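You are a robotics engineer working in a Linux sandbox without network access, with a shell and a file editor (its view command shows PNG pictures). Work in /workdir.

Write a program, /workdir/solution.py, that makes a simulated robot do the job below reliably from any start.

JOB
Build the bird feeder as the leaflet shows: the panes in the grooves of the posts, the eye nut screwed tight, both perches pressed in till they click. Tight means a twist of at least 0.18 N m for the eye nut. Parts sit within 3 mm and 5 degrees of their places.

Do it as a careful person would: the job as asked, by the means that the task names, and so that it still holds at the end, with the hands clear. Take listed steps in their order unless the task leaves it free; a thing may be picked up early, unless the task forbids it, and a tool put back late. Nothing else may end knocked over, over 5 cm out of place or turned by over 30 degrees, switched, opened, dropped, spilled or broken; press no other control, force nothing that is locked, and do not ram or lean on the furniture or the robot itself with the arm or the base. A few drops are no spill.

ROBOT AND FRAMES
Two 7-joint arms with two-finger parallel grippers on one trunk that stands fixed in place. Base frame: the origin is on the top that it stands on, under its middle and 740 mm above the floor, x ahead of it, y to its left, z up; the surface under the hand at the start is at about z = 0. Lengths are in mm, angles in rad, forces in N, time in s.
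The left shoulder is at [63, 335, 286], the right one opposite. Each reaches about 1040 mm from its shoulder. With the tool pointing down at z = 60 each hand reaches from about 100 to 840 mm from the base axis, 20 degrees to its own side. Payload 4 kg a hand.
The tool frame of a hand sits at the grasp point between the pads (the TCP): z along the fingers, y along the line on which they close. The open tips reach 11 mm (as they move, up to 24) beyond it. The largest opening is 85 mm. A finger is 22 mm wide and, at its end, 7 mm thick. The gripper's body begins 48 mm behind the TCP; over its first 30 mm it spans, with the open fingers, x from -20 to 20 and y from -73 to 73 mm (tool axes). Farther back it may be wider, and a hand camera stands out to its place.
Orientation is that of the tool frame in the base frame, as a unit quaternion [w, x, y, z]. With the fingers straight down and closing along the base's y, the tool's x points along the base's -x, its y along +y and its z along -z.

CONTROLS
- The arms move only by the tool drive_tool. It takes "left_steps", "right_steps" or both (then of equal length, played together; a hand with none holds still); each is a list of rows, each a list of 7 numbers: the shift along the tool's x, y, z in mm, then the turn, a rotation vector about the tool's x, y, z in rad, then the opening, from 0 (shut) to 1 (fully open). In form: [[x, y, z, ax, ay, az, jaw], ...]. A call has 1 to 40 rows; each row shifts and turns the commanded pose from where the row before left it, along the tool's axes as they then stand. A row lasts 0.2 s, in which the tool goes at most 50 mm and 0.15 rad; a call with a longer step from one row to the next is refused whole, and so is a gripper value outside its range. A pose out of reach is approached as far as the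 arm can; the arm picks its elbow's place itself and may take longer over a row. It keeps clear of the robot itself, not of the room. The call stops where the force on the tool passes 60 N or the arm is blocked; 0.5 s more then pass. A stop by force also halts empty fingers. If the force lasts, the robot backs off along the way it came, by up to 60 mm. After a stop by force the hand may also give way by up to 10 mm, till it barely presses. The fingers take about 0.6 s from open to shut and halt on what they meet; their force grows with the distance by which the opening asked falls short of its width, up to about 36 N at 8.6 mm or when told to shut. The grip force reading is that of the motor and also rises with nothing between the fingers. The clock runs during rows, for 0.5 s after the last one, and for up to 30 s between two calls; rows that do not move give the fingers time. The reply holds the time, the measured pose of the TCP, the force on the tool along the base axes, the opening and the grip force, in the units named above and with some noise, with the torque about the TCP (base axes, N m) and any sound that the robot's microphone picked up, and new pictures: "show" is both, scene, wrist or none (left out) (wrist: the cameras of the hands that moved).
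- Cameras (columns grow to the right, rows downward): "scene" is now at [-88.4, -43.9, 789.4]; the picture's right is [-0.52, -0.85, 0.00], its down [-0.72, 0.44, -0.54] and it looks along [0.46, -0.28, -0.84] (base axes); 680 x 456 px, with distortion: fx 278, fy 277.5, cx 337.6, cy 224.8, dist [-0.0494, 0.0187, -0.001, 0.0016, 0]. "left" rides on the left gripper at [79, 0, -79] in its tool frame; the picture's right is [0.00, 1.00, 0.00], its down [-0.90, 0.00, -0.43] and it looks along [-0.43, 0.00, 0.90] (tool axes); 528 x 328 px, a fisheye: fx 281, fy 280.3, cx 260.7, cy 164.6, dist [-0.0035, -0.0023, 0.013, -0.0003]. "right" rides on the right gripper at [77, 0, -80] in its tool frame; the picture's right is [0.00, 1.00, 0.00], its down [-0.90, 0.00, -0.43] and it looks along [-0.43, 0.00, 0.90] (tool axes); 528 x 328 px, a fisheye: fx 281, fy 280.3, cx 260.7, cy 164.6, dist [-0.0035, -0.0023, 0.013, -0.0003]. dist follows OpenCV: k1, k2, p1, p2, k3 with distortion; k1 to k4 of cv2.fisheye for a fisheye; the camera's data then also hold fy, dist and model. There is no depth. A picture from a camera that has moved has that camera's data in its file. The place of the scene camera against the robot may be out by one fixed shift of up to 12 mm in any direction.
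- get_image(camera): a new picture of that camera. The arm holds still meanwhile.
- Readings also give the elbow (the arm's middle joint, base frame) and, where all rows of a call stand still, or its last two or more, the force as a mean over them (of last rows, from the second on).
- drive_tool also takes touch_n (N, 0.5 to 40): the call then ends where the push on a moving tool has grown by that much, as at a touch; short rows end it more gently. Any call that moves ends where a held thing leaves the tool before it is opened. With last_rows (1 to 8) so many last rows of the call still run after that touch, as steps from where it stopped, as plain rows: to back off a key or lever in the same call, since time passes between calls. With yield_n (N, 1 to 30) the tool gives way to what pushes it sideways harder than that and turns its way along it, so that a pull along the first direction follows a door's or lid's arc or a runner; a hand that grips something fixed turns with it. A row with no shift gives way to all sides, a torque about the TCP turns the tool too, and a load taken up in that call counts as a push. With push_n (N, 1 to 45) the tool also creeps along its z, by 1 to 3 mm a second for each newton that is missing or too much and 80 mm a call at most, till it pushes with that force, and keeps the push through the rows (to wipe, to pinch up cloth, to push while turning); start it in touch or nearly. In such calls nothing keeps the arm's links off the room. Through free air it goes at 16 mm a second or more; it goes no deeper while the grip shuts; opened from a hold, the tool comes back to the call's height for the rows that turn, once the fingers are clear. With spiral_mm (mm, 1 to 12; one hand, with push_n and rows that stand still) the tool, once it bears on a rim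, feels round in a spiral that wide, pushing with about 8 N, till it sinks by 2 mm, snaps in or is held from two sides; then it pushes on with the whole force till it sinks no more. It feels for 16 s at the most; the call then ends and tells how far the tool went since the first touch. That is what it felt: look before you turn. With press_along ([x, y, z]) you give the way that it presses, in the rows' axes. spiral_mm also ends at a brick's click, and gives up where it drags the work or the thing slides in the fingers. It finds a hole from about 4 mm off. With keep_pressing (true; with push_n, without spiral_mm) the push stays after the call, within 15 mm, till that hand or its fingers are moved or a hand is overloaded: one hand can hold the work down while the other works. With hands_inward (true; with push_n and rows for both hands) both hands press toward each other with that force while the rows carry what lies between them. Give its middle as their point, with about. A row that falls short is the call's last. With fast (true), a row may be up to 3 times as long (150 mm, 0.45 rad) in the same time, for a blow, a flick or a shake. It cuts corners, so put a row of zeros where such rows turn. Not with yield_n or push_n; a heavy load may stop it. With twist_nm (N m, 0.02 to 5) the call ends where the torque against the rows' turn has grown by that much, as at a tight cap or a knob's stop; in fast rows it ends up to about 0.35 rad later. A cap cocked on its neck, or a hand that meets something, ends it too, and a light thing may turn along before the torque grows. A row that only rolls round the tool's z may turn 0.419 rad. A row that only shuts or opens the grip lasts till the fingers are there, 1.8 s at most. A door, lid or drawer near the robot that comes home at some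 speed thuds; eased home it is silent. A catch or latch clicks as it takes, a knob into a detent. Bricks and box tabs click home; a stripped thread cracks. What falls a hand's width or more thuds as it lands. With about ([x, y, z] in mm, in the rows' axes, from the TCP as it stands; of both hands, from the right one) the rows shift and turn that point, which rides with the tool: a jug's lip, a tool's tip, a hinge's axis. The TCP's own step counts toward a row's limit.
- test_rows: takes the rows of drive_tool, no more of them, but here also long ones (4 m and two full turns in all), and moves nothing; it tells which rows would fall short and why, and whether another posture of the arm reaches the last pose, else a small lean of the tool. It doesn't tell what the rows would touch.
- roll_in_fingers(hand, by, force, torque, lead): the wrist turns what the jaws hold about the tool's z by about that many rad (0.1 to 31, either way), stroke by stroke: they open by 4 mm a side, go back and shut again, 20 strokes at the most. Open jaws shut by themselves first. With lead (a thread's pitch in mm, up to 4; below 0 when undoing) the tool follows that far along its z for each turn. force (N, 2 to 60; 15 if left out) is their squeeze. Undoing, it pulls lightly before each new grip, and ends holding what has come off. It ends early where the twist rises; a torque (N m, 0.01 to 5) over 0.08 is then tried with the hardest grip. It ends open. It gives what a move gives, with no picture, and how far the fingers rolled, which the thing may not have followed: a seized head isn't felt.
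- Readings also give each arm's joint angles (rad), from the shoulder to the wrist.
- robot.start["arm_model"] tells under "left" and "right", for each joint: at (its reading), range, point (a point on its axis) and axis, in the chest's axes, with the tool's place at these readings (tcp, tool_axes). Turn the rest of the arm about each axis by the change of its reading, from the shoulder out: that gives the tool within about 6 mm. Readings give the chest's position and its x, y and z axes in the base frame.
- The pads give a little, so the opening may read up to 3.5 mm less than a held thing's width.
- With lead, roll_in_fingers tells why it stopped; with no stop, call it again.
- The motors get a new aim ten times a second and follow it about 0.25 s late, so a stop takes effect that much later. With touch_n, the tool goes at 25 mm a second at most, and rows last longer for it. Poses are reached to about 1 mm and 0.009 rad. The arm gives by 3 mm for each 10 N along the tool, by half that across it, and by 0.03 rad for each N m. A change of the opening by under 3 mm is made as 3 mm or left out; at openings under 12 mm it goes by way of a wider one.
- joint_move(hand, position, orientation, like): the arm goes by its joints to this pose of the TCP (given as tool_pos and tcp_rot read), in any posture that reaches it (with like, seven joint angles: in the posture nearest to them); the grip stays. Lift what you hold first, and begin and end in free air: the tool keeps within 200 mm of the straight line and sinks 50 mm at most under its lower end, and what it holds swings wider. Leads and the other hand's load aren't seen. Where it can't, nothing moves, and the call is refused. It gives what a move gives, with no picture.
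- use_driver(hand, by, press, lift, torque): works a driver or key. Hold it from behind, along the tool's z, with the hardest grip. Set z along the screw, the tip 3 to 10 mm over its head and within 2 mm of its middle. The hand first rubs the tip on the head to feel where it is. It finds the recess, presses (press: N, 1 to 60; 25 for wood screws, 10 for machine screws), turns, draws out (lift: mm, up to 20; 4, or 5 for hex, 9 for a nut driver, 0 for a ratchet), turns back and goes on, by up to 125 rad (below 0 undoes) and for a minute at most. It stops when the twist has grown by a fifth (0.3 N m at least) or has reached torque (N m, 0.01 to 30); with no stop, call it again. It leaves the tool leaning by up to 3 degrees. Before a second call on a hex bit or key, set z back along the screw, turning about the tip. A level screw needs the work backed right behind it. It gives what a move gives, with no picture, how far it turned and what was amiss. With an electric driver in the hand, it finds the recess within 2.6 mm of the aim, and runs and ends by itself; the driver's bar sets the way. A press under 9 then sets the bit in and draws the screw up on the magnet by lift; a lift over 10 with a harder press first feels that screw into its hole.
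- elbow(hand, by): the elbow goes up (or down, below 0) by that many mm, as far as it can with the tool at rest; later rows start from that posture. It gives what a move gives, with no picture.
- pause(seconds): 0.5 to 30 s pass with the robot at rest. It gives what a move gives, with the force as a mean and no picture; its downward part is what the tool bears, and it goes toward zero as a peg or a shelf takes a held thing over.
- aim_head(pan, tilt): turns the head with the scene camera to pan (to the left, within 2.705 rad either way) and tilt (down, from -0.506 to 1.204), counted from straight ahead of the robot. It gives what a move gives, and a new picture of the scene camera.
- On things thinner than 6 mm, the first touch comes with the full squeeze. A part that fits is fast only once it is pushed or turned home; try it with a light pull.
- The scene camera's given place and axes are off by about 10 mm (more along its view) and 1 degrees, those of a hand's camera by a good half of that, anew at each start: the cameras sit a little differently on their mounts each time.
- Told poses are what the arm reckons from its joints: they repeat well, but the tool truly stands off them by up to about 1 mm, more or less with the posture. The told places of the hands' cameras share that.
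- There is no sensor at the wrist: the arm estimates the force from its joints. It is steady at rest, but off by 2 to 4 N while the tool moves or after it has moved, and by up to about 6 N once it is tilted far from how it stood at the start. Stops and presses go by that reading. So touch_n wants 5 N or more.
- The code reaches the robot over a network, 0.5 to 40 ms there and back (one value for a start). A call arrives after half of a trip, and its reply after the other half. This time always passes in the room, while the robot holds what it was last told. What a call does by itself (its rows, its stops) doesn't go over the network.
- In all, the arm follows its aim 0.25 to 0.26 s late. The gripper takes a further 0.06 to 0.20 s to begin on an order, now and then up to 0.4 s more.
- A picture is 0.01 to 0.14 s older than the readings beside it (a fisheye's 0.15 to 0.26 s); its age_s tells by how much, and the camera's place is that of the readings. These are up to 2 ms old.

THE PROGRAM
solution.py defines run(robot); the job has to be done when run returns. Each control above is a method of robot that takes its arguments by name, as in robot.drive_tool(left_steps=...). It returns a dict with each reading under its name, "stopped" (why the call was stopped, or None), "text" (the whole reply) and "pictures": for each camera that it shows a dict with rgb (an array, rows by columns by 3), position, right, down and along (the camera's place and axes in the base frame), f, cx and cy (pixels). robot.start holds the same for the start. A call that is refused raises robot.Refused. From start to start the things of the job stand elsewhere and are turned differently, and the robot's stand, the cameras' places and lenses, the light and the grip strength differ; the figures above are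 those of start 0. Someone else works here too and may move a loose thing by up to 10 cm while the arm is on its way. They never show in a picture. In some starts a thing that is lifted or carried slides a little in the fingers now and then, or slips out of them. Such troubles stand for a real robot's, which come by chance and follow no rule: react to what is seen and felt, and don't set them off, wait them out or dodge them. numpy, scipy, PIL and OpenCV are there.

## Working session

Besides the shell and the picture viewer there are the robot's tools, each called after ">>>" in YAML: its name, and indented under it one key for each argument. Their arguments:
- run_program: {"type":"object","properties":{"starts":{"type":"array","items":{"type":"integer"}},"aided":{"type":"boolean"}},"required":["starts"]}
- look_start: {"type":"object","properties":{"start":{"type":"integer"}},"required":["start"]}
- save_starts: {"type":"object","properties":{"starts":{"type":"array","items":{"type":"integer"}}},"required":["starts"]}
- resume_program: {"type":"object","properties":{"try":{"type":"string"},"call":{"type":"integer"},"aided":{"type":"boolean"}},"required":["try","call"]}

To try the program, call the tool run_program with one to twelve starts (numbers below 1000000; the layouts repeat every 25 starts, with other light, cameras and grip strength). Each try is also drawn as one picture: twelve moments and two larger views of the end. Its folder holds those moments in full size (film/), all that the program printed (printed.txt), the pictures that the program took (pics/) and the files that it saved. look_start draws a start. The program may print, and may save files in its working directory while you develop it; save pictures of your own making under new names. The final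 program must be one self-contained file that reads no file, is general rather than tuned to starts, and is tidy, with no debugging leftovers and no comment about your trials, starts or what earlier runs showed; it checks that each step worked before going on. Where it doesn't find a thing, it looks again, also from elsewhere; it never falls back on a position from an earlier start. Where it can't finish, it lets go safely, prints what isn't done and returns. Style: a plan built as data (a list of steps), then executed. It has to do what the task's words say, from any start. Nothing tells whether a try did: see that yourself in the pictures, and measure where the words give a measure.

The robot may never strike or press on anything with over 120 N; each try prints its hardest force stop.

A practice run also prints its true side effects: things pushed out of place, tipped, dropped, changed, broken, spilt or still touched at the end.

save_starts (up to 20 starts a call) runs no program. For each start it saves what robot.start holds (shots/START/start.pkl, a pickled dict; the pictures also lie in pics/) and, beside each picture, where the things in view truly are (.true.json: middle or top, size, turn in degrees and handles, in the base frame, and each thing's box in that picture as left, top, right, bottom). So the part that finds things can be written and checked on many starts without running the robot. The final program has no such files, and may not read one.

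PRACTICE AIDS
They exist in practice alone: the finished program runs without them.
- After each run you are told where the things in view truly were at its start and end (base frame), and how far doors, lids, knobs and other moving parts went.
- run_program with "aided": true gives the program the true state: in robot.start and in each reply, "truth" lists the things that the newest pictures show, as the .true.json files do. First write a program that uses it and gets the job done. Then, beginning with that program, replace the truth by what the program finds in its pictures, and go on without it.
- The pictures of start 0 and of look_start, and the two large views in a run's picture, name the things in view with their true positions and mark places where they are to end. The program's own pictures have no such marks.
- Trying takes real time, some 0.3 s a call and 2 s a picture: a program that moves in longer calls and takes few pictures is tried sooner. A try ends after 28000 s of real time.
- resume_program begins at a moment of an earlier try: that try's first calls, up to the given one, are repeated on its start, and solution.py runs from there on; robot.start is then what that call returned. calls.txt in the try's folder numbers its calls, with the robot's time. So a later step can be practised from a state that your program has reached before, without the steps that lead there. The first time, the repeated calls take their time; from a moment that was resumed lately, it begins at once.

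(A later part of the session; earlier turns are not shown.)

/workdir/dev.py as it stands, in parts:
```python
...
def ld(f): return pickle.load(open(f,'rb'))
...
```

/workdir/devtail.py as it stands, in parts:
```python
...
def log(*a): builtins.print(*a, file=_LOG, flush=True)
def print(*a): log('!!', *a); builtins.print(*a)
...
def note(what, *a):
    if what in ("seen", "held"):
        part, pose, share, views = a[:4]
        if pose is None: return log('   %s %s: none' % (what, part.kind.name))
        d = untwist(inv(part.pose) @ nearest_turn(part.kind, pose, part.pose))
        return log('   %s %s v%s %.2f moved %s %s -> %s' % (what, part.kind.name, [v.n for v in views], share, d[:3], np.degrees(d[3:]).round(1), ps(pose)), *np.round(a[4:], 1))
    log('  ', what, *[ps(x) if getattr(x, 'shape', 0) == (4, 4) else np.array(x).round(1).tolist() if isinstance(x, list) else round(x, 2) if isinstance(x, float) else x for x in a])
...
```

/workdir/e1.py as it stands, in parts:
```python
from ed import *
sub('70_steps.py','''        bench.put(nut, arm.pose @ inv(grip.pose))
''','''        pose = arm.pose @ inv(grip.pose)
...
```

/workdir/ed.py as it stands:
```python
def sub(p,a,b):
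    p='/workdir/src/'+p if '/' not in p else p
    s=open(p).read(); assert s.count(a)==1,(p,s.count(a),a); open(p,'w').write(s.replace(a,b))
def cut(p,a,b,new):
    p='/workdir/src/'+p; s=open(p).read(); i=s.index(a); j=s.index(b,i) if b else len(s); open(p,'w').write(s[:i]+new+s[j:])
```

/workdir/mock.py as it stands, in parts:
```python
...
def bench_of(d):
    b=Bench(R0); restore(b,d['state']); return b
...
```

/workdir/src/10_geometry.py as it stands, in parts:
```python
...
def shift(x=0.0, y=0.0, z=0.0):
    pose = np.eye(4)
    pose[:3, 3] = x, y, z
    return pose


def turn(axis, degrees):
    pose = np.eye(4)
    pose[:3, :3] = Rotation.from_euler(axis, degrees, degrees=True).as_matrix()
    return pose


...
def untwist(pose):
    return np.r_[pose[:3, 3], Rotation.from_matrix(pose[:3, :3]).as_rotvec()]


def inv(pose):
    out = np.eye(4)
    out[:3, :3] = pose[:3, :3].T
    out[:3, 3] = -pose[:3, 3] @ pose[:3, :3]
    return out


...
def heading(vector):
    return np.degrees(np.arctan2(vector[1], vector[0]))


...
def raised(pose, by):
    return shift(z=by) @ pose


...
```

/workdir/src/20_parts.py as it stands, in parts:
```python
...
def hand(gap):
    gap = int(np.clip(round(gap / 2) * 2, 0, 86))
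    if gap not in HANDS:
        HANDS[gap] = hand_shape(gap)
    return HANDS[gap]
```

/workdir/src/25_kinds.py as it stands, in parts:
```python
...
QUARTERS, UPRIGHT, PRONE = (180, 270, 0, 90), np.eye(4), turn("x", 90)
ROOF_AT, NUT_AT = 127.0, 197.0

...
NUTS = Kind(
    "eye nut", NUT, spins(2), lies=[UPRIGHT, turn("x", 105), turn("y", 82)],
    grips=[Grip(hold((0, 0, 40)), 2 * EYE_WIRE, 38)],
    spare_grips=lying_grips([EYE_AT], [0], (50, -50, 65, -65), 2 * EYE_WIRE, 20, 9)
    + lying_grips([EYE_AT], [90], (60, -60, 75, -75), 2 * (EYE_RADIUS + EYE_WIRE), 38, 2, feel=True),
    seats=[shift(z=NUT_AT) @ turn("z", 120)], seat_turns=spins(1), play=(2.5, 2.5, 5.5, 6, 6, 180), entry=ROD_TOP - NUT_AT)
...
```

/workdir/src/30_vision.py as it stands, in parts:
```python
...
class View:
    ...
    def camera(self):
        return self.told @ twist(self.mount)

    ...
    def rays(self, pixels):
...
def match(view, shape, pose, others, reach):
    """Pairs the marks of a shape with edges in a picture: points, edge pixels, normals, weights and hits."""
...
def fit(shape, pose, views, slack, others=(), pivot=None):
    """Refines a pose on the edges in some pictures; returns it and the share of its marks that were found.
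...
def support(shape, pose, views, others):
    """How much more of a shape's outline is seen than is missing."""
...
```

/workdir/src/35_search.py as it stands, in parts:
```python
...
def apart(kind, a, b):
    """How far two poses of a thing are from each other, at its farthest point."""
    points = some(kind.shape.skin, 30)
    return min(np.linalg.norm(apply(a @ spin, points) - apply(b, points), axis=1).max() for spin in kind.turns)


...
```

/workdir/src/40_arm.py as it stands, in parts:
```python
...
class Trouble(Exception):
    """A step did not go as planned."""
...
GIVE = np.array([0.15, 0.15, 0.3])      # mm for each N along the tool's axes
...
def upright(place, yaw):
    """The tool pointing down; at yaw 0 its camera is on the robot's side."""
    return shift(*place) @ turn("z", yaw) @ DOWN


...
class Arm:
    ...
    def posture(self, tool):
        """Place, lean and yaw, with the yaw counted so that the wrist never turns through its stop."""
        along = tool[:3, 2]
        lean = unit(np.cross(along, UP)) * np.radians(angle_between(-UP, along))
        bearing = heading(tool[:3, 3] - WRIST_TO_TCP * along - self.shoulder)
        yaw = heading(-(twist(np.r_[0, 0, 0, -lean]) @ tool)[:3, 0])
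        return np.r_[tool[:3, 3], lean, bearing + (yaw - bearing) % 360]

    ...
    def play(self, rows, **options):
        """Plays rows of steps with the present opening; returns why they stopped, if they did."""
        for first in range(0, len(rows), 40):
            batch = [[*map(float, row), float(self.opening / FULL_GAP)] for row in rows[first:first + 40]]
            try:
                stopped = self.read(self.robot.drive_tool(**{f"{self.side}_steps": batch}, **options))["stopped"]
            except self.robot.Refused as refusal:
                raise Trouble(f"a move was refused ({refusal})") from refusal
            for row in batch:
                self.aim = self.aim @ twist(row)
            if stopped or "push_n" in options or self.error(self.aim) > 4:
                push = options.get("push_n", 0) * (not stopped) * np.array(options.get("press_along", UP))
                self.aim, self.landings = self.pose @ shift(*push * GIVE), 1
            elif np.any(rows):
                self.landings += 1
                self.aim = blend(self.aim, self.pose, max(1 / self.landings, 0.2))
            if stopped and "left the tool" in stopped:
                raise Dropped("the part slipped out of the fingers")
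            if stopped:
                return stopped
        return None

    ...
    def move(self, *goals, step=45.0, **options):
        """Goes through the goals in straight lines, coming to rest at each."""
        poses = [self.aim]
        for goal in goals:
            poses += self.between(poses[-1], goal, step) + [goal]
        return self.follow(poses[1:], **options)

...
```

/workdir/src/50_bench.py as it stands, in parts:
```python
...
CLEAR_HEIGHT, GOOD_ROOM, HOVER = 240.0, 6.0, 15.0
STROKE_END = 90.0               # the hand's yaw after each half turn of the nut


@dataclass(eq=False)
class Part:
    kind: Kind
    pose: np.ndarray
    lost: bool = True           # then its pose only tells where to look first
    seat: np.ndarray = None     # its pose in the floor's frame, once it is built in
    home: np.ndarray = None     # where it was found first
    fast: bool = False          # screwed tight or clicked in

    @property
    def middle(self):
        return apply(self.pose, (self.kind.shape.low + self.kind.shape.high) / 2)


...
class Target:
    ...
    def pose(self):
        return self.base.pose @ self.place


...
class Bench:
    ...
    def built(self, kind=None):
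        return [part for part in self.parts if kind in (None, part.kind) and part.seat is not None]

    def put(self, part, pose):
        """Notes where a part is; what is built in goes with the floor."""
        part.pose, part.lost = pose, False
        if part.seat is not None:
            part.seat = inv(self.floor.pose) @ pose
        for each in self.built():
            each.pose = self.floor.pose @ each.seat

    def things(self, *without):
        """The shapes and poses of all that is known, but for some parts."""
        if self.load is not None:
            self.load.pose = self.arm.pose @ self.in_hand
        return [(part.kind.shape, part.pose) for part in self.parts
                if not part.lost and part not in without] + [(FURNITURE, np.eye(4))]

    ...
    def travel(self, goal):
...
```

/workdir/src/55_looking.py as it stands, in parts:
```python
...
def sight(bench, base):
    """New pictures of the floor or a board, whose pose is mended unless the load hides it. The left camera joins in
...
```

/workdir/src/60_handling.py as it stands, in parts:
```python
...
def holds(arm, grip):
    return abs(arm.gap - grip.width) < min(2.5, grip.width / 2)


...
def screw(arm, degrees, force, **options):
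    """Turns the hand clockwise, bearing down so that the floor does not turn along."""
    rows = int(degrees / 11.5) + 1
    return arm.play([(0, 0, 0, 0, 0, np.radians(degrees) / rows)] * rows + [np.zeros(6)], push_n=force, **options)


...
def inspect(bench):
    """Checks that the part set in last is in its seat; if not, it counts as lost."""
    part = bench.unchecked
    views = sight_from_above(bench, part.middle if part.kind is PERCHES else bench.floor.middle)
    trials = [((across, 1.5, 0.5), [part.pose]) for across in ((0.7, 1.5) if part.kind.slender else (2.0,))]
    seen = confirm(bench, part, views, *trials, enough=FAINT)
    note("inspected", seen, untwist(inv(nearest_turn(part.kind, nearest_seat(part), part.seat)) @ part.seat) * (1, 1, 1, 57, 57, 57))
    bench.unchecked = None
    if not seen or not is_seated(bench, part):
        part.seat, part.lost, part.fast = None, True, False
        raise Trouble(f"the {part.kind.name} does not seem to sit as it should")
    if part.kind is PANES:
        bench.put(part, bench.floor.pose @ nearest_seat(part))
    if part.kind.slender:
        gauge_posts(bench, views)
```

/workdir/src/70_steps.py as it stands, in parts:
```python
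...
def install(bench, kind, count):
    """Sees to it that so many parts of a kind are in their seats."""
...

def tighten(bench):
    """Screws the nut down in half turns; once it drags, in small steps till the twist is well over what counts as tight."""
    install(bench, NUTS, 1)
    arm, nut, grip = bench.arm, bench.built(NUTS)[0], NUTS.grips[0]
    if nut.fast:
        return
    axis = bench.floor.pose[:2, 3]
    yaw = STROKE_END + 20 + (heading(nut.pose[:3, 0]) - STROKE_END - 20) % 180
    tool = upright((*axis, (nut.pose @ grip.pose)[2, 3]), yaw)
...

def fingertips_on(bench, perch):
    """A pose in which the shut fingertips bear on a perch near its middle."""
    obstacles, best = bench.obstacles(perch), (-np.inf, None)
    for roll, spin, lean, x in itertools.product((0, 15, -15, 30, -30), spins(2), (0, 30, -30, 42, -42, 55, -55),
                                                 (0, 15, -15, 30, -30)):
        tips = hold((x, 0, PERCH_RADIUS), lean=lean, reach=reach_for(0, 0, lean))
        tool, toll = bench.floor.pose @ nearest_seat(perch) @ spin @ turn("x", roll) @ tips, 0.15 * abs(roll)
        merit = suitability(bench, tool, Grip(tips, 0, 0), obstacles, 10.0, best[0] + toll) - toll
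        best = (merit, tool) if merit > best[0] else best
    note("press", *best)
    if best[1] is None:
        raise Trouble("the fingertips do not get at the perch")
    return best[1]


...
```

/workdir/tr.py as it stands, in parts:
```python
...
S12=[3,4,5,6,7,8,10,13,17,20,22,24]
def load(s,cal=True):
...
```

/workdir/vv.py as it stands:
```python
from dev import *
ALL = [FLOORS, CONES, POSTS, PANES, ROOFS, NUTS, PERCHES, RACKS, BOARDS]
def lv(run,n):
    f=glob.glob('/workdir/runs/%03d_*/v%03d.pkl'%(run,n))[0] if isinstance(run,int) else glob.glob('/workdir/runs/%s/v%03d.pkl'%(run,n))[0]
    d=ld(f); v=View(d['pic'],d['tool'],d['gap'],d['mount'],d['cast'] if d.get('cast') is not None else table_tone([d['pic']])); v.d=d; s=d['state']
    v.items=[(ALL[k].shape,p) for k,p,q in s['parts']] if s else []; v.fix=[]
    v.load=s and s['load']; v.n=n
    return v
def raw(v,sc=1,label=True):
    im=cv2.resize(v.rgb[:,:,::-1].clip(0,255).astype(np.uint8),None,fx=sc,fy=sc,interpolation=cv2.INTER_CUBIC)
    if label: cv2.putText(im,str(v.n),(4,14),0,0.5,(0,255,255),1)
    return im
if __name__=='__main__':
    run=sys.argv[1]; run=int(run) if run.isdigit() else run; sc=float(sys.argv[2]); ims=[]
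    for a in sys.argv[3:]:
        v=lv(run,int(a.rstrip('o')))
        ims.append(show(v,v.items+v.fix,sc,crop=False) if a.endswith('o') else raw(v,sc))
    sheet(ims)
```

```bash
cd /workdir; grep -A12 "^step 5" runs/021_start2/log.txt | cut -c1-110; grep -B1 -A6 "^step 16" runs/021_start2/log.txt | cut -c1-400;  grep -A45 "STEP 14" runs/020_start1/log.txt | grep stroke | cut -c1-100
```

```text
step 5 None
  turned yaw 180.11 j7 -14.61 Mz -0.020 F [-3.8 -0.4 10.6] z 234.2 aimz 230.6 gap 5.6
  still  yaw 180.11 j7 -14.61 Mz -0.030 F [-3.5 -0.4 11. ] z 234.2 aimz 230.6 gap 5.6
  opened yaw 180.11 j7 -14.61 Mz -0.050 F [-0.8  0.7  0. ] z 234.2 aimz 230.6 gap 14.1
   floor [ 512.9  -210.39    0.62] [  0.   -0.  -11.4] 0.89
  shut   yaw 179.54 j7 -15.30 Mz -0.110 F [-1.4  0.9  4.6] z 234.4 aimz 232.8 gap 5.6
step 6 None
  turned yaw 134.97 j7 -55.81 Mz -0.090 F [-4.6 -0.5 12.6] z 234.2 aimz 230.6 gap 5.6
  still  yaw 134.97 j7 -55.92 Mz -0.090 F [-4.6 -0.4 12.3] z 234.2 aimz 230.6 gap 5.6
  opened yaw 134.97 j7 -55.92 Mz -0.100 F [-1.7 -1.1  0. ] z 234.2 aimz 230.6 gap 14.1
   floor [ 512.49 -210.42    0.35] [  0.    0.1 -11.3] 0.8
  shut   yaw 134.82 j7 -56.09 Mz -0.180 F [ 0.  -0.1  6.7] z 234.4 aimz 232.8 gap 5.6
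step 7 None
      [395 t760] stopped in row 4 (right hand): the torque grew by the amount asked; the commanded pose is now the measured one
step 16 stopped in row 4 (right hand): the torque grew by the amount asked; the commanded pose is now the measured one
  turned yaw 235.79 j7 35.29 Mz -0.210 F [-1.2 -1.7  2.3] z 232.9 aimz 232.9 gap 5.6
  still  yaw 235.79 j7 35.41 Mz -0.220 F [-1.4 -1.3  1.4] z 232.9 aimz 232.9 gap 5.6
  opened yaw 235.79 j7 35.41 Mz -0.130 F [-0.7  0.   0.5] z 232.9 aimz 232.9 gap 14.1
   floor [ 512.44 -210.69   -0.11] [  0.1  -0.  -11.1] 0.8
  shut   yaw 235.79 j7 35.29 Mz -0.170 F [-1.7  1.   0.3] z 233.0 aimz 232.9 gap 5.6
      [402 t768] stopped in row 3 (right hand): the torque grew by the amount asked; the commanded pose is now the measured one
   stroke False 90.32 -0.01 [-0.22  2.15 -1.13] [-1.9  1.   9.2] 5.5
   stroke False 90.0 0.08 [ 1.68  0.25 -2.13] [2.8 4.2 6.7] 5.5
   stroke False 89.84 0.0 [-1.42 -3.25 -3.03] [ 0.  -1.6  7.5] 5.5
   stroke False 90.32 0.12 [-0.72 -1.75 -3.33] [-3.8 -3.   9.8] 5.5
   stroke False 89.68 0.21 [ 0.08 -0.15 -3.63] [-1.8 -2.4 10.5] 5.5
   stroke False 83.84 0.05 [ 0.08 -0.15 -3.63] [-4.3 -2.6 15.9] 5.5
   stroke False 77.82 0.13 [-0.12 -0.05 -3.63] [-4.8 -3.  15.7] 5.5
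   stroke False 71.7 0.14 [-0.22  0.05 -3.63] [-4.5 -2.6 16. ] 5.5
   stroke False 65.92 0.0 [-0.32  0.05 -3.63] [-4.7 -3.1 16.3] 5.5
   stroke False 90.65 0.16 [ 0.4   1.9  -0.59] [-1.6  3.9  7.9] 5.5
   stroke False 84.41 0.08 [ 0.5   1.9  -0.69] [-2.   4.3 13.7] 5.5
   stroke False 78.55 0.09 [ 0.6   1.9  -0.69] [-2.4  2.3 15.4] 5.5
   stroke False 72.5 0.09 [ 0.7   1.9  -0.69] [-2.   1.3 15.9] 5.5
   stroke False 66.43 0.16 [ 0.8   1.8  -0.79] [-1.6  2.5 16.5] 5.5
   stroke False 60.26 0.12 [ 0.9   1.7  -0.79] [-2.3  2.9 16.1] 5.5
   stroke False 54.41 0.15 [ 0.9   1.9  -0.59] [-1.8  2.  15.1] 5.5
   stroke False 90.0 0.3 [ 0.57  0.9  -0.  ] [-2.2  1.5  9.8] 5.5
   stroke False 84.32 0.23 [ 0.57  0.8  -0.1 ] [-4.1  0.3 14.9] 5.5
   stroke False 78.07 0.2 [ 0.57  0.8  -0.1 ] [-3.9 -0.2 16.5] 5.5
   stroke False 72.18 0.11 [ 0.57  0.7  -0.1 ] [-2.2  0.2 15.6] 5.5
   stroke False 66.17 0.24 [ 0.57  0.7  -0.1 ] [-2.7  1.4 15.6] 5.5
   stroke False 60.0 0.18 [ 0.57  0.7  -0.2 ] [-4.2  0.8 16.7] 5.5
   stroke False 54.0 0.1 [ 0.67  0.7  -0.2 ] [-3.7  1.6 15.9] 5.5
   stroke False 228.31 0.03 [ 0.97  0.6  -2.2 ] [ 0.1  1.9 15. ] 5.5
   stroke False 222.2 -0.05 [ 0.97  0.6  -2.2 ] [-0.6  1.2 16.7] 5.5
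   stroke False 216.11 -0.04 [ 0.97  0.6  -2.3 ] [-1.7  1.1 16.2] 5.5
   stroke False 90.32 0.17 [ 1.07  0.6  -2.6 ] [-0.6  1.4  9.1] 5.5
   stroke False 84.16 0.04 [ 0.97  0.6  -2.6 ] [-1.2  0.7 16.4] 5.5
   stroke False 78.3 0.06 [ 1.07  0.6  -2.6 ] [-1.6 -0.1 16. ] 5.5
   stroke False 71.86 0.07 [ 1.07  0.6  -2.6 ] [-0.6  0.6 16.4] 5.5
   stroke False 65.92 0.1 [ 1.07  0.6  -2.7 ] [-2.2  0.9 15.5] 5.5
```

```bash
cd /workdir
python3 - <<'E'
from ed import *
sub('40_arm.py',"""                self.aim, self.landings = self.pose @ shift(*push * GIVE), 1""","""                self.aim, self.landings = self.pose @ shift(*push * GIVE), int(not push.any())""")
cut('70_steps.py','def tighten(bench):','def fingertips_on','''def turn_nut(bench, nut):
    """Screws the nut down in half turns and, once it drags, in small steps. Returns the twist that it took last,
    which is what the reading falls by as the fingers open."""
    arm, grip, axis = bench.arm, NUTS.grips[0], bench.floor.pose[:2, 3]
    yaw, drags, twists = STROKE_END + (heading(nut.pose[:3, 0]) - STROKE_END) % 180, False, [0.0]
    arm.opening = grip.opening
    bench.travel(upright((*axis, EYE_LEVEL + 30), yaw))
    while twists[-1] < 1.8 * TIGHT and min(twists[-3:]) < 1.25 * TIGHT:
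        yaw += 180 * (yaw < STROKE_END + (-20 if drags else 10))
        tool = upright((*axis, EYE_LEVEL), yaw)
        arm.move(tool, step=6.0)
        arm.move(tool)
        arm.grip(0)
        if not holds(arm, grip) or len(twists) > 45:
            raise Trouble("the eye nut does not get tight")
        stopped = screw(arm, 11, 19) if drags else screw(arm, yaw - STROKE_END, 13, twist_nm=0.25)
        held, yaw = arm.moment[2], arm.posture(arm.pose)[6]
        note("stroke", bool(stopped), yaw, held, arm.pose[:3, 3] - tool[:3, 3], arm.force, arm.gap)
        bench.put(nut, shift(*axis, ROOF_TOP + 1) @ turn("z", yaw))
        arm.grip(grip.opening)
        twists.append(held - arm.moment[2])
        note("twist", twists[-1])
        drags = bool(stopped) or twists[-1] > 0.07
    return twists[-1]


def tighten(bench):
    install(bench, NUTS, 1)
    arm, nut = bench.arm, bench.built(NUTS)[0]
    bench.unchecked = nut
    try:
        twist_taken = turn_nut(bench, nut)
    finally:
        arm.grip(NUTS.grips[0].opening)
        arm.move(raised(arm.aim, 35), step=12.0)
    inspect(bench)
    if nut.seat[2, 3] > ROOF_TOP + 2.5:
        raise Trouble("the eye nut binds before it is down")
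    print(f"The eye nut took a twist of {twist_taken:.2f} N m.")


''')
sub('50_bench.py','''STROKE_END = 90.0               # the hand's yaw after each half turn of the nut''','''STROKE_END = 90.0               # the hand's yaw after each half turn of the nut
EYE_LEVEL = 239.5               # the hand's height for turning it
TIGHT = 0.18''')
sub('50_bench.py','''    fast: bool = False          # screwed tight or clicked in''','''    fast: bool = False          # clicked in''')
sub('25_kinds.py','ROOF_AT, NUT_AT = 127.0, 197.0','ROOF_AT, ROOF_TOP, NUT_AT = 127.0, 195.0, 197.0')
sub('60_handling.py','''    rows = int(degrees / 11.5) + 1
    return arm.play([(0, 0, 0, 0, 0, np.radians(degrees) / rows)] * rows + [np.zeros(6)], push_n=force, **options)''',
'''    rows, rest = int(degrees / 11.5) + 1, [np.zeros(6)] * 2
    return arm.play(rest + [(0, 0, 0, 0, 0, np.radians(degrees) / rows)] * rows + rest, push_n=force, **options)''')
sub('60_handling.py','''    trials = [((across, 1.5, 0.5), [part.pose]) for across in ((0.7, 1.5) if part.kind.slender else (2.0,))]''',
'''    slacks = (0.7, 1.5) if part.kind.slender else (0.4, 2.0) if part.kind is NUTS else (2.0,)
    trials = [((across, 1.5, 0.5), [part.pose]) for across in slacks]''')
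E
grep -n "held\|STEP\|!!" runs/020_start4/log.txt | sed -n 4,22p | cut -c1-170
```

```text
20:STEP 3 set the seed cone over the rod after call 31 t 70.8 cpu 16
25:   held seed cone v[15] 0.88 moved [-0.47 -0.19  0.64] [-0.1 -0.6  0. ] -> [ 505.25 -217.06  216.49] [  0.   -1.1 -44.8] 11.3 11.6
31:STEP 4 set post 1 in its socket after call 51 t 136.1 cpu 17
37:   held post v[18, 19] 0.91 moved [0.87 0.18 0.03] [ 0.  -0.3 -0.1] -> [ 453.6  -189.08   32.73] [ -0.1  -0.1 -75. ] 27.6 27.5
45:STEP 5 set post 2 in its socket after call 70 t 173.4 cpu 19
51:   held post v[23, 24] 0.76 moved [-0.99 23.82  1.35] [12.9  0.4 -0.2] -> [ 550.83 -186.94   37.74] [  13.     0.6 -164.9] -11.0 12.3
54:   held post v[25, 26] 0.73 moved [-0.05 22.5   4.5 ] [12.4  0.2 -0.1] -> [ 550.92 -187.14   39.44] [  12.9    0.6 -165. ] -14.0 11.6
57:   held post v[27, 28] 0.70 moved [-0.55  0.46 -1.02] [ 0.2  0.2 -0.1] -> [ 541.87 -165.88   29.73] [   0.6    0.1 -164.8] 10.3 10.6
60:   held post v[29, 30] 0.80 moved [-0.42 -0.3  -9.9 ] [-0.7  0.1 -0. ] -> [ 541.38 -166.18   21.61] [  -0.7   -0.2 -164.9] 9.8 12.4
63:   held post v[31, 32] 0.89 moved [ 0.59  2.07 -9.84] [ 1.5 -0.1 -0.1] -> [ 541.06 -169.9    21.62] [   1.1   -0.2 -164.4] 11.0 29.0
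66:   held post v[33, 34] 0.90 moved [-0.18  0.33 -0.38] [ 0.2 -0.  -0.1] -> [ 541.96 -169.29   32.14] [   0.4   -0.1 -164.4] 31.5 31.0
68:      [101 t218] stopped in row 3 (right hand): it sank and bears again, or is held from two sides; the commanded pose is now the measured one
76:STEP 6 set post 3 in its socket after call 107 t 225.4 cpu 22
82:   held post v[38, 39] 0.89 moved [ 0.76  0.27 -0.46] [ 0.1 -0.4 -0.2] -> [ 566.77 -259.19   32.53] [  0.2  -0.4 105.9] 24.8 25.0
90:STEP 7 set post 4 in its socket after call 124 t 254.6 cpu 24
96:   held post v[43, 44] 0.85 moved [ 0.76 -0.31  0.02] [-0.1 -0.3  0.2] -> [ 480.93 -284.67   32.37] [-0.2 -0.4 16.2] 23.4 23.3
104:STEP 8 slide pane 1 into its grooves after call 141 t 282.6 cpu 26
111:   held pane v[48, 49] 0.82 moved [-7.53 -0.01 -3.76] [ 0.   4.1 -0.3] -> [ 506.4  -181.42  144.61] [  -0.     4.3 -164.6] 2.4 15.8
115:   held pane v[50, 51] 0.85 moved [-0.14  0.35 -0.03] [0.  0.1 0.1] -> [ 499.11 -183.87  148.31] [   0.2    0.1 -163.7] 15.5 15.0
```

```bash
cd /workdir; cat > t14.py <<'E'
from mock import *
import dev,re
def G(bench, views):
    arm, part, shape = bench.arm, bench.load, bench.load.kind.shape
    others = bench.things(part) + [(hand(arm.gap), arm.pose)]
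    pads = arm.pose @ shift(z=15)
    found = [fit(shape, part.pose, views, (0.8, 0.6, 0.8, 0.4, 0.7, 0.4), others, pads)]
    for drop, swing in itertools.product((0, 9, 18), (0, 11, -11, 22, -22)):
        pivot = raised(pads, -drop) @ turn("y", swing)
        found.append(fit(shape, pivot @ inv(pads) @ part.pose, views, (6, 0.6, 6, 0.4, 6, 0.4), others, pads))
    out=[]
    for pose, share in found:
        d=untwist(inv(pads)@pose@inv(part.pose)@pads)
        out.append((round(support(shape,pose,views,others),1),round(share,2),round(apart(part.kind,pose,part.pose),1),d[[0,2]].round(0).tolist(),round(np.degrees(d[4]))))
    return out
for run in sys.argv[1:]:
  for l in open('runs/%s/log.txt'%run):
    m=re.match(r'\s+held (.*) v(\[.*?\])',l)
    if not m: continue
    V=[lv(run,n) for n in eval(m.group(2))]
    b=bench_of(V[-1].d)
    # as in sight(): mend base and side mount
    nx=ld('runs/%s/v%03d.pkl'%(run,V[-1].n+1))
    if len(V)>1: V[1].mount=nx['state']['arms'][1][0]
    s=nx['state']
    for p,q in zip(b.parts,s['all']):
        if p is not b.load and (p.seat is not None or not p.kind.grips) : p.pose=q[0]
    t=time.time(); o=G(b,V); r=sorted(o[1:],key=lambda x:-x[0])
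    r2=[x for x in r if abs(x[2]-r[0][2])>3]
    print(m.group(1),m.group(2),'%.1fs'%(time.time()-t),o[0][:3],'|',r[0],r2[:1])
E
OMP_NUM_THREADS=1 python3 t14.py 020_start4 020_start1 019_start7 | sed 's/np.float64//g; s/[()]//g'
```

```text
seed cone [15] 0.4s 11.3, 0.88, 1.2 | 11.6, 0.88, 1.3, [0.0, -1.0], -1 [0.0, 0.56, 24.3, [5.0, -8.0], 20]
post [18, 19] 0.7s 27.6, 0.91, 0.9 | 27.5, 0.91, 0.9, [0.0, -0.0], 0 [10.0, 0.69, 13.8, [0.0, 13.0], 1]
post [23, 24] 0.7s -11.0, 0.52, 4.2 | 37.9, 0.96, 32.8, [4.0, 20.0], 13 [15.4, 0.78, 25.2, [1.0, 8.0], 13]
post [25, 26] 0.7s -14.0, 0.53, 3.4 | 38.9, 0.95, 30.7, [7.0, 17.0], 12 [17.1, 0.8, 27.0, [4.0, 11.0], 13]
post [27, 28] 0.7s 10.3, 0.7, 1.3 | 29.0, 0.88, 20.8, [9.0, 19.0], 0 [15.6, 0.8, 16.7, [7.0, 15.0], 1]
post [29, 30] 0.7s 9.8, 0.73, 2.2 | 32.3, 0.93, 19.8, [9.0, 18.0], 1 [17.5, 0.84, 16.7, [7.0, 15.0], 1]
post [31, 32] 0.7s 11.0, 0.77, 1.5 | 29.0, 0.89, 10.2, [3.0, 9.0], 2 [20.2, 0.83, 19.0, [7.0, 17.0], 1]
post [33, 34] 0.7s 31.5, 0.9, 0.5 | 31.6, 0.9, 0.5, [0.0, 0.0], 0 [20.9, 0.82, 9.2, [4.0, 8.0], 0]
post [38, 39] 0.7s 24.8, 0.89, 0.9 | 25.0, 0.89, 1.0, [-0.0, 1.0], 0 [9.3, 0.73, 11.9, [1.0, 12.0], 0]
post [43, 44] 0.6s 23.4, 0.85, 0.8 | 23.5, 0.85, 0.8, [0.0, -0.0], 0 [12.7, 0.76, 5.1, [0.0, 5.0], 0]
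pane [48, 49] 0.6s 2.4, 0.62, 4.3 | 16.1, 0.82, 10.1, [1.0, 2.0], 4 [4.7, 0.67, 14.1, [-3.0, 3.0], 7]
pane [50, 51] 0.6s 15.5, 0.85, 0.4 | 15.4, 0.73, 0.4, [-0.0, 0.0], 0 [3.6, 0.67, 4.0, [-2.0, 0.0], 3]
pane [62, 63] 0.6s 17.8, 0.81, 0.5 | 17.8, 0.82, 0.4, [0.0, 0.0], 0 [11.3, 0.77, 30.0, [-2.0, 28.0], 2]
pane [67, 68] 0.6s 19.7, 0.9, 0.5 | 20.3, 0.9, 0.7, [-1.0, -0.0], 0 [13.1, 0.79, 6.8, [1.0, 6.0], -2]
seed cone [15] 0.3s 6.5, 0.74, 0.7 | 7.6, 0.82, 1.2, [-0.0, -1.0], -1 [2.3, 0.58, 5.0, [-3.0, 4.0], 1]
post [18, 19] 0.6s 26.7, 0.86, 1.6 | 26.2, 0.84, 2.2, [-1.0, 1.0], 1 [16.9, 0.78, 10.8, [1.0, 10.0], -2]
post [23, 24] 0.6s 30.6, 0.88, 1.1 | 29.8, 0.88, 1.3, [-0.0, 1.0], 1 [22.2, 0.82, 11.7, [1.0, 12.0], 0]
post [28, 29] 0.7s 19.1, 0.87, 3.1 | 18.8, 0.86, 3.3, [-1.0, 1.0], 2 [9.6, 0.76, 15.6, [0.0, 15.0], 2]
post [30, 31] 0.7s 17.5, 0.85, 0.7 | 17.8, 0.85, 1.0, [-1.0, 0.0], 1 [8.9, 0.75, 10.9, [-6.0, 4.0], -2]
post [35, 36] 0.7s 31.4, 0.9, 1.1 | 31.8, 0.9, 1.0, [1.0, -0.0], 0 [19.0, 0.81, 5.1, [1.0, 5.0], 0]
pane [40, 41] 0.6s -8.6, 0.4, 3.2 | 17.6, 0.83, 15.7, [-1.0, 3.0], 7 [-0.1, 0.54, 11.6, [3.0, 7.0], 2]
pane [42, 43] 0.6s 13.4, 0.83, 0.6 | 13.3, 0.84, 0.6, [-0.0, 0.0], 0 [1.6, 0.61, 14.2, [-0.0, 12.0], 2]
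pane [47, 48] 0.6s 16.5, 0.87, 0.8 | 17.1, 0.82, 1.2, [-0.0, 1.0], 0 [10.3, 0.76, 4.6, [-3.0, 1.0], 2]
pane [52, 53] 0.6s 18.2, 0.89, 0.9 | 18.3, 0.88, 1.2, [-0.0, 0.0], 0 [12.8, 0.81, 27.9, [-1.0, 28.0], -1]
pane [57, 58] 0.6s 14.5, 0.89, 1.3 | 14.5, 0.83, 1.3, [-0.0, 1.0], 0 [4.9, 0.7, 19.3, [1.0, 19.0], -2]
roof [62] 0.5s -2.8, 0.55, 3.7 | 30.8, 0.94, 6.7, [0.0, 6.0], 0 [-2.7, 0.57, 37.0, [1.0, 6.0], -22]
roof [63] 0.5s 25.6, 0.88, 0.7 | 26.0, 0.88, 0.6, [-0.0, -0.0], 0 [0.2, 0.59, 37.1, [3.0, -1.0], -21]
eye nut [73] 0.3s 3.7, 0.81, 1.2 | 3.3, 0.89, 2.6, [1.0, 2.0], -3 [2.7, 0.67, 5.7, [0.0, -5.0], -2]
perch [84] 0.3s 5.9, 0.78, 3.2 | 3.9, 0.72, 19.2, [-1.0, 11.0], -6 [2.2, 0.66, 33.3, [0.0, 6.0], -20]
perch [85] 0.3s 5.5, 0.79, 3.1 | 5.6, 0.8, 3.3, [-1.0, -2.0], 1 [4.1, 0.7, 19.3, [-4.0, 12.0], -6]
perch [86] 0.3s 6.4, 0.83, 2.9 | 6.7, 0.83, 3.2, [-1.0, -2.0], 1 [4.6, 0.76, 17.5, [-1.0, 10.0], -6]
perch [87] 0.3s 6.3, 0.83, 3.3 | 3.7, 0.72, 16.6, [-2.0, 10.0], -5 [1.5, 0.67, 8.7, [-3.0, -4.0], 3]
perch [88] 0.3s 4.5, 0.74, 2.9 | 3.7, 0.76, 18.3, [-1.0, 10.0], -6 [2.6, 0.66, 35.2, [1.0, 7.0], -20]
perch [89] 0.3s 6.6, 0.85, 2.9 | 5.0, 0.81, 19.7, [-3.0, 12.0], -6 [2.3, 0.69, 8.4, [-3.0, -4.0], 3]
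perch [90] 0.3s 5.2, 0.74, 3.5 | 4.9, 0.74, 5.4, [-1.0, -4.0], 1 [3.7, 0.74, 18.7, [-1.0, 10.0], -6]
perch [91] 0.3s 1.4, 0.63, 1.4 | 4.4, 0.68, 19.4, [-1.0, 11.0], -6 [3.2, 0.71, 6.9, [1.0, -5.0], 1]
perch [92] 0.3s -0.3, 0.52, 1.4 | 3.5, 0.71, 16.9, [-0.0, 9.0], -6 [2.7, 0.66, 34.4, [0.0, 5.0], -21]
perch [93] 0.3s 5.4, 0.78, 3.1 | 4.7, 0.72, 5.9, [-1.0, -4.0], 1 [3.3, 0.73, 18.4, [-3.0, 11.0], -6]
perch [94] 0.3s 5.0, 0.74, 3.2 | 4.4, 0.75, 20.3, [-3.0, 12.0], -6 [4.2, 0.72, 6.3, [-1.0, -4.0], 2]
perch [95] 0.3s 5.7, 0.8, 3.2 | 1.7, 0.62, 9.3, [0.0, -6.0], 2 [1.4, 0.67, 21.2, [6.0, 8.0], -8]
perch [96] 0.3s 6.0, 0.83, 2.5 | 5.9, 0.83, 2.6, [-1.0, -0.0], 1 [0.1, 0.59, 29.4, [4.0, 16.0], -10]
perch [98] 0.3s 7.2, 0.83, 0.5 | 7.1, 0.81, 0.7, [-0.0, -0.0], 0 [2.4, 0.68, 40.3, [0.0, 9.0], -23]
perch [99] 0.3s 7.4, 0.87, 0.8 | 7.2, 0.85, 0.9, [-0.0, -0.0], 0 [4.7, 0.79, 24.5, [-2.0, 15.0], -8]
perch [100] 0.3s 7.0, 0.83, 0.8 | 6.9, 0.81, 0.9, [-0.0, -0.0], 0 [0.1, 0.55, 5.9, [1.0, 2.0], -2]
perch [101] 0.3s 6.9, 0.83, 0.3 | 6.8, 0.83, 0.4, [-0.0, 0.0], 0 [4.1, 0.76, 22.2, [-1.0, 13.0], -7]
perch [102] 0.3s 7.0, 0.85, 0.3 | 7.0, 0.83, 0.5, [-0.0, 0.0], 0 [0.5, 0.59, 23.5, [3.0, 1.0], 14]
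perch [103] 0.3s 7.7, 0.87, 0.3 | 7.8, 0.87, 0.4, [-0.0, 0.0], 0 [0.8, 0.54, 36.4, [1.0, 8.0], -21]
seed cone [24] 0.3s 6.4, 0.71, 1.1 | 6.4, 0.72, 1.2, [-0.0, -1.0], -1 [-3.9, 0.42, 14.9, [-0.0, 1.0], 19]
post [27, 28] 0.6s 26.9, 0.89, 1.4 | 26.7, 0.9, 1.5, [-0.0, -0.0], 1 [15.5, 0.77, 8.7, [1.0, 8.0], -1]
post [32, 33] 0.7s 35.5, 0.95, 0.9 | 35.7, 0.93, 1.0, [0.0, 0.0], 0 [20.7, 0.83, 18.1, [1.0, 18.0], 0]
post [37, 38] 0.7s 24.0, 0.91, 1.0 | 23.9, 0.91, 1.1, [-0.0, 0.0], 0 [12.3, 0.82, 16.8, [1.0, 17.0], 0]
post [44, 45] 0.7s 24.5, 0.88, 2.1 | 24.4, 0.89, 2.2, [0.0, -2.0], 0 [9.4, 0.75, 13.7, [0.0, 14.0], 0]
pane [49, 50] 0.6s 12.1, 0.77, 0.7 | 13.5, 0.8, 1.1, [-0.0, 0.0], 0 [10.5, 0.66, 5.2, [-5.0, 1.0], 0]
pane [54, 55] 0.6s 2.5, 0.63, 1.1 | 5.0, 0.65, 1.2, [0.0, 1.0], 0 [1.2, 0.58, 17.6, [0.0, 17.0], 0]
pane [59, 60] 0.6s 10.2, 0.69, 0.5 | 10.5, 0.71, 0.7, [0.0, 0.0], 0 [3.9, 0.65, 15.0, [1.0, 15.0], 0]
pane [61, 62] 0.6s 11.1, 0.73, 1.1 | 12.0, 0.73, 1.4, [1.0, 1.0], 0 [3.7, 0.63, 19.8, [-6.0, 14.0], 4]
pane [66, 67] 0.6s 6.7, 0.5, 1.8 | 6.5, 0.49, 1.9, [1.0, 1.0], 0 [0.1, 0.49, 13.7, [3.0, 13.0], -2]
pane [68, 69] 0.6s 6.8, 0.52, 1.8 | 6.5, 0.5, 1.9, [1.0, 1.0], 0 [-1.3, 0.48, 14.5, [3.0, 13.0], -3]
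pane [70, 71] 0.6s 5.3, 0.5, 2.1 | 5.1, 0.49, 2.2, [1.0, 1.0], 0 [-2.0, 0.46, 15.2, [1.0, 15.0], -1]
pane [72, 73] 0.6s 7.4, 0.53, 1.6 | 7.0, 0.52, 2.1, [1.0, 2.0], 0 [0.9, 0.53, 15.6, [4.0, 14.0], -4]
pane [74, 75] 0.6s 6.2, 0.52, 2.5 | 6.4, 0.49, 2.5, [2.0, 1.0], 0 [-1.6, 0.41, 12.4, [0.0, 11.0], 1]
pane [76, 77] 0.6s 7.0, 0.52, 1.9 | 7.3, 0.5, 2.1, [1.0, 1.0], 0 [-3.7, 0.46, 16.7, [6.0, 13.0], -6]
pane [78, 79] 0.6s 6.0, 0.48, 2.2 | 6.5, 0.49, 2.3, [2.0, 1.0], 0 [-0.7, 0.52, 15.4, [4.0, 13.0], -4]
pane [80, 81] 0.6s 6.0, 0.49, 2.0 | 6.0, 0.5, 2.2, [2.0, 1.0], 0 [-1.9, 0.5, 14.9, [4.0, 13.0], -4]
pane [82, 83] 0.5s 5.1, 0.47, 2.1 | 5.7, 0.5, 2.4, [2.0, 2.0], 0 [-3.5, 0.43, 18.3, [3.0, 17.0], -3]
pane [84, 85] 0.6s 7.9, 0.53, 1.7 | 7.8, 0.5, 2.1, [2.0, 1.0], 0 [-0.5, 0.46, 14.7, [4.0, 13.0], -3]
pane [86, 87] 0.5s 5.0, 0.49, 1.7 | 6.3, 0.5, 2.5, [2.0, 1.0], -1 [-1.0, 0.44, 11.0, [1.0, 11.0], 0]
pane [88, 89] 0.6s 6.1, 0.5, 2.0 | 7.0, 0.51, 2.7, [2.0, 2.0], 0 [-0.8, 0.45, 11.2, [2.0, 11.0], -1]
pane [90] 0.3s 4.0, 0.86, 0.7 | 5.7, 0.91, 12.7, [4.0, 10.0], -5 [5.3, 0.81, 20.5, [3.0, 18.0], -5]
pane [92, 93] 0.6s 5.6, 0.5, 1.8 | 6.4, 0.5, 2.4, [2.0, 1.0], 0 [-1.4, 0.43, 11.9, [1.0, 11.0], 1]
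pane [94, 95] 0.6s 5.5, 0.5, 1.9 | 7.4, 0.51, 2.2, [2.0, 1.0], 0 [-0.6, 0.51, 12.1, [4.0, 10.0], -3]
pane [96, 97] 0.6s 6.1, 0.5, 1.8 | 7.1, 0.51, 2.4, [2.0, 1.0], 0 [-3.4, 0.45, 20.9, [3.0, 20.0], -2]
pane [98, 99] 0.5s 4.9, 0.48, 2.1 | 5.5, 0.48, 2.3, [2.0, 1.0], 0 [-1.7, 0.46, 16.5, [5.0, 14.0], -4]
pane [100, 101] 0.6s 5.9, 0.5, 1.9 | 7.5, 0.52, 2.3, [2.0, 1.0], 0 [-0.4, 0.5, 14.6, [4.0, 13.0], -3]
pane [102, 103] 0.6s 6.1, 0.49, 2.0 | 7.0, 0.5, 2.2, [2.0, 1.0], 0 [0.0, 0.46, 11.8, [1.0, 10.0], 1]
pane [104, 105] 0.6s 6.7, 0.51, 1.8 | 7.1, 0.5, 2.0, [1.0, 1.0], 0 [-1.0, 0.44, 10.8, [2.0, 10.0], -1]
pane [106, 107] 0.6s 6.3, 0.51, 2.2 | 6.5, 0.53, 2.7, [2.0, 1.0], 0 [1.1, 0.47, 10.8, [1.0, 10.0], 0]
pane [108, 109] 0.6s 9.1, 0.55, 1.9 | 9.0, 0.54, 2.5, [1.0, 2.0], 0 [0.8, 0.46, 10.9, [2.0, 11.0], -1]
pane [110] 0.3s 2.8, 0.76, 0.7 | 4.2, 0.79, 6.4, [6.0, -0.0], 0 [3.5, 0.8, 10.5, [3.0, -2.0], 4]
pane [118, 119] 0.6s 2.6, 0.59, 2.7 | 1.9, 0.47, 4.9, [-4.0, 2.0], 0 [0.6, 0.45, 17.8, [-16.0, 2.0], -1]
pane [120, 121] 0.6s 5.0, 0.62, 0.9 | 4.6, 0.61, 1.3, [-1.0, 0.0], 0 [2.1, 0.57, 4.5, [-4.0, 0.0], 2]
```

View /workdir/start0/pics/000_scene.png

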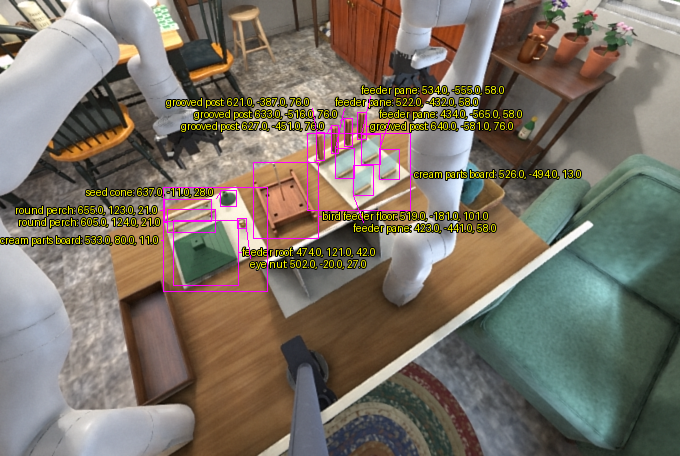

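```bash
cd /workdir; python3 vv.py 012_start3 1 8 9 10 11 12 13
```

```text
(no output)
```

View /workdir/v/a.png

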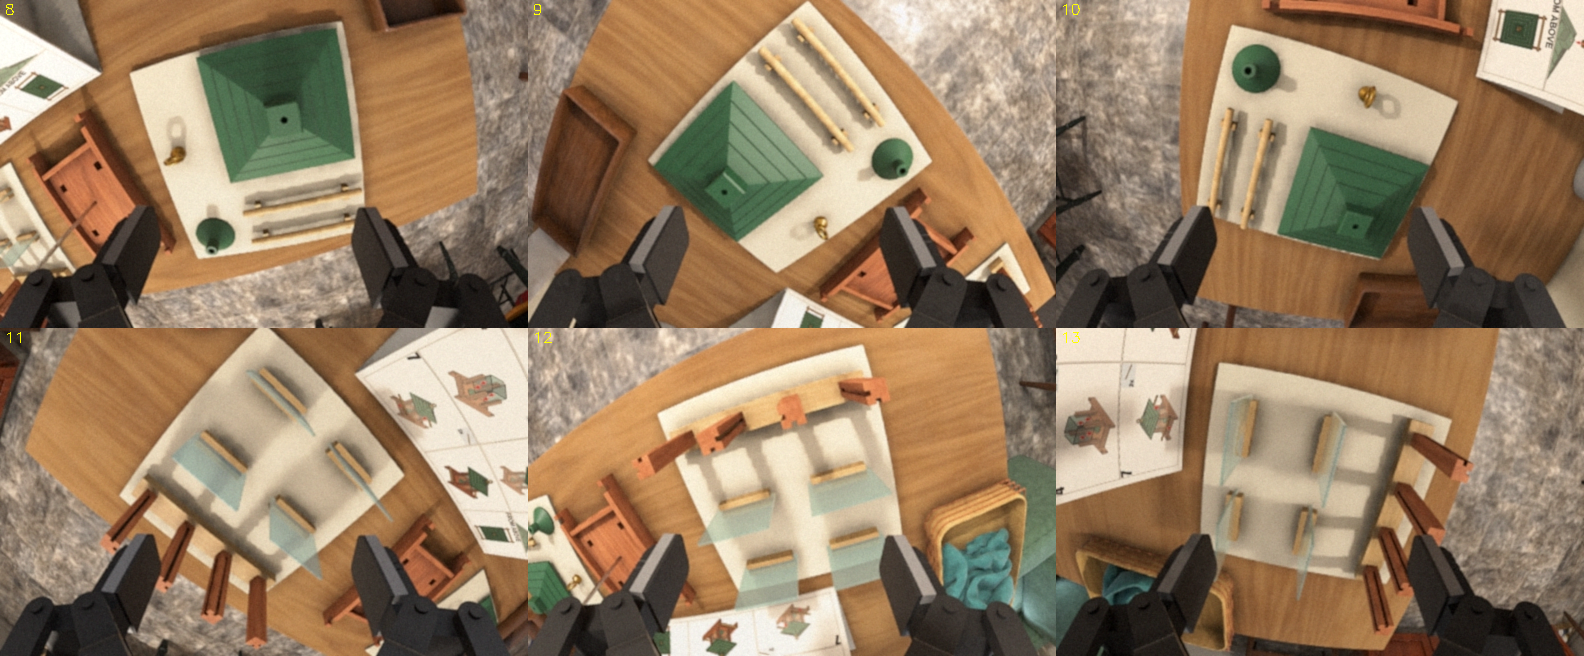

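```bash
cd /workdir; python3 - <<'E'
from mock import *
V,T=load(3)
for n,px in ((11,(27,117)),(8,(478,190)),(12,(990-528,30)),(12,(925-528,515-328))):
    v=V[n]; r=v.rays([px])[0]; e=v.camera[:3,3]; print(n,(e-r*e[2]/r[2]).round())
for s in S12:
    V,T=load(s); print(s,[(k,P[:2,3].round().tolist(),round(heading(P[:3,0]))) for k,P in T if k in('rack','tray','floor')])
E
```

```text
11 [ 716. -834.    0.]
8 [724. 403.   0.]
12 [ 610. -832.    0.]
12 [ 411. -675.    0.]
3 [('floor', [510.0, -196.0], 5), ('tray', [534.0, 64.0], -8), ('rack', [524.0, -503.0], -3)]
4 [('floor', [505.0, -218.0], 15), ('rack', [523.0, -498.0], -1), ('tray', [535.0, 85.0], -4)]
5 [('floor', [533.0, -203.0], 2), ('tray', [536.0, 51.0], -2), ('rack', [517.0, -499.0], -1)]
6 [('floor', [517.0, -220.0], 7), ('rack', [518.0, -467.0], -2), ('tray', [535.0, 77.0], -2)]
7 [('floor', [549.0, -228.0], 5), ('tray', [536.0, 92.0], -3), ('rack', [530.0, -515.0], 0)]
8 [('floor', [511.0, -252.0], -4), ('tray', [537.0, 58.0], -6), ('rack', [513.0, -491.0], 0)]
10 [('floor', [538.0, -210.0], 14), ('rack', [518.0, -497.0], 2), ('tray', [532.0, 66.0], -1)]
13 [('floor', [526.0, -216.0], -15), ('tray', [533.0, 59.0], 1), ('rack', [530.0, -515.0], 0)]
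17 [('floor', [528.0, -230.0], 10), ('tray', [537.0, 72.0], -10), ('rack', [516.0, -513.0], 0)]
20 [('floor', [508.0, -267.0], 10), ('tray', [537.0, 74.0], -3), ('rack', [530.0, -515.0], 0)]
22 [('floor', [525.0, -189.0], -6), ('tray', [531.0, 85.0], 1), ('rack', [524.0, -509.0], -1)]
24 [('floor', [524.0, -211.0], -20), ('tray', [533.0, 79.0], -3), ('rack', [525.0, -508.0], 1)]
```

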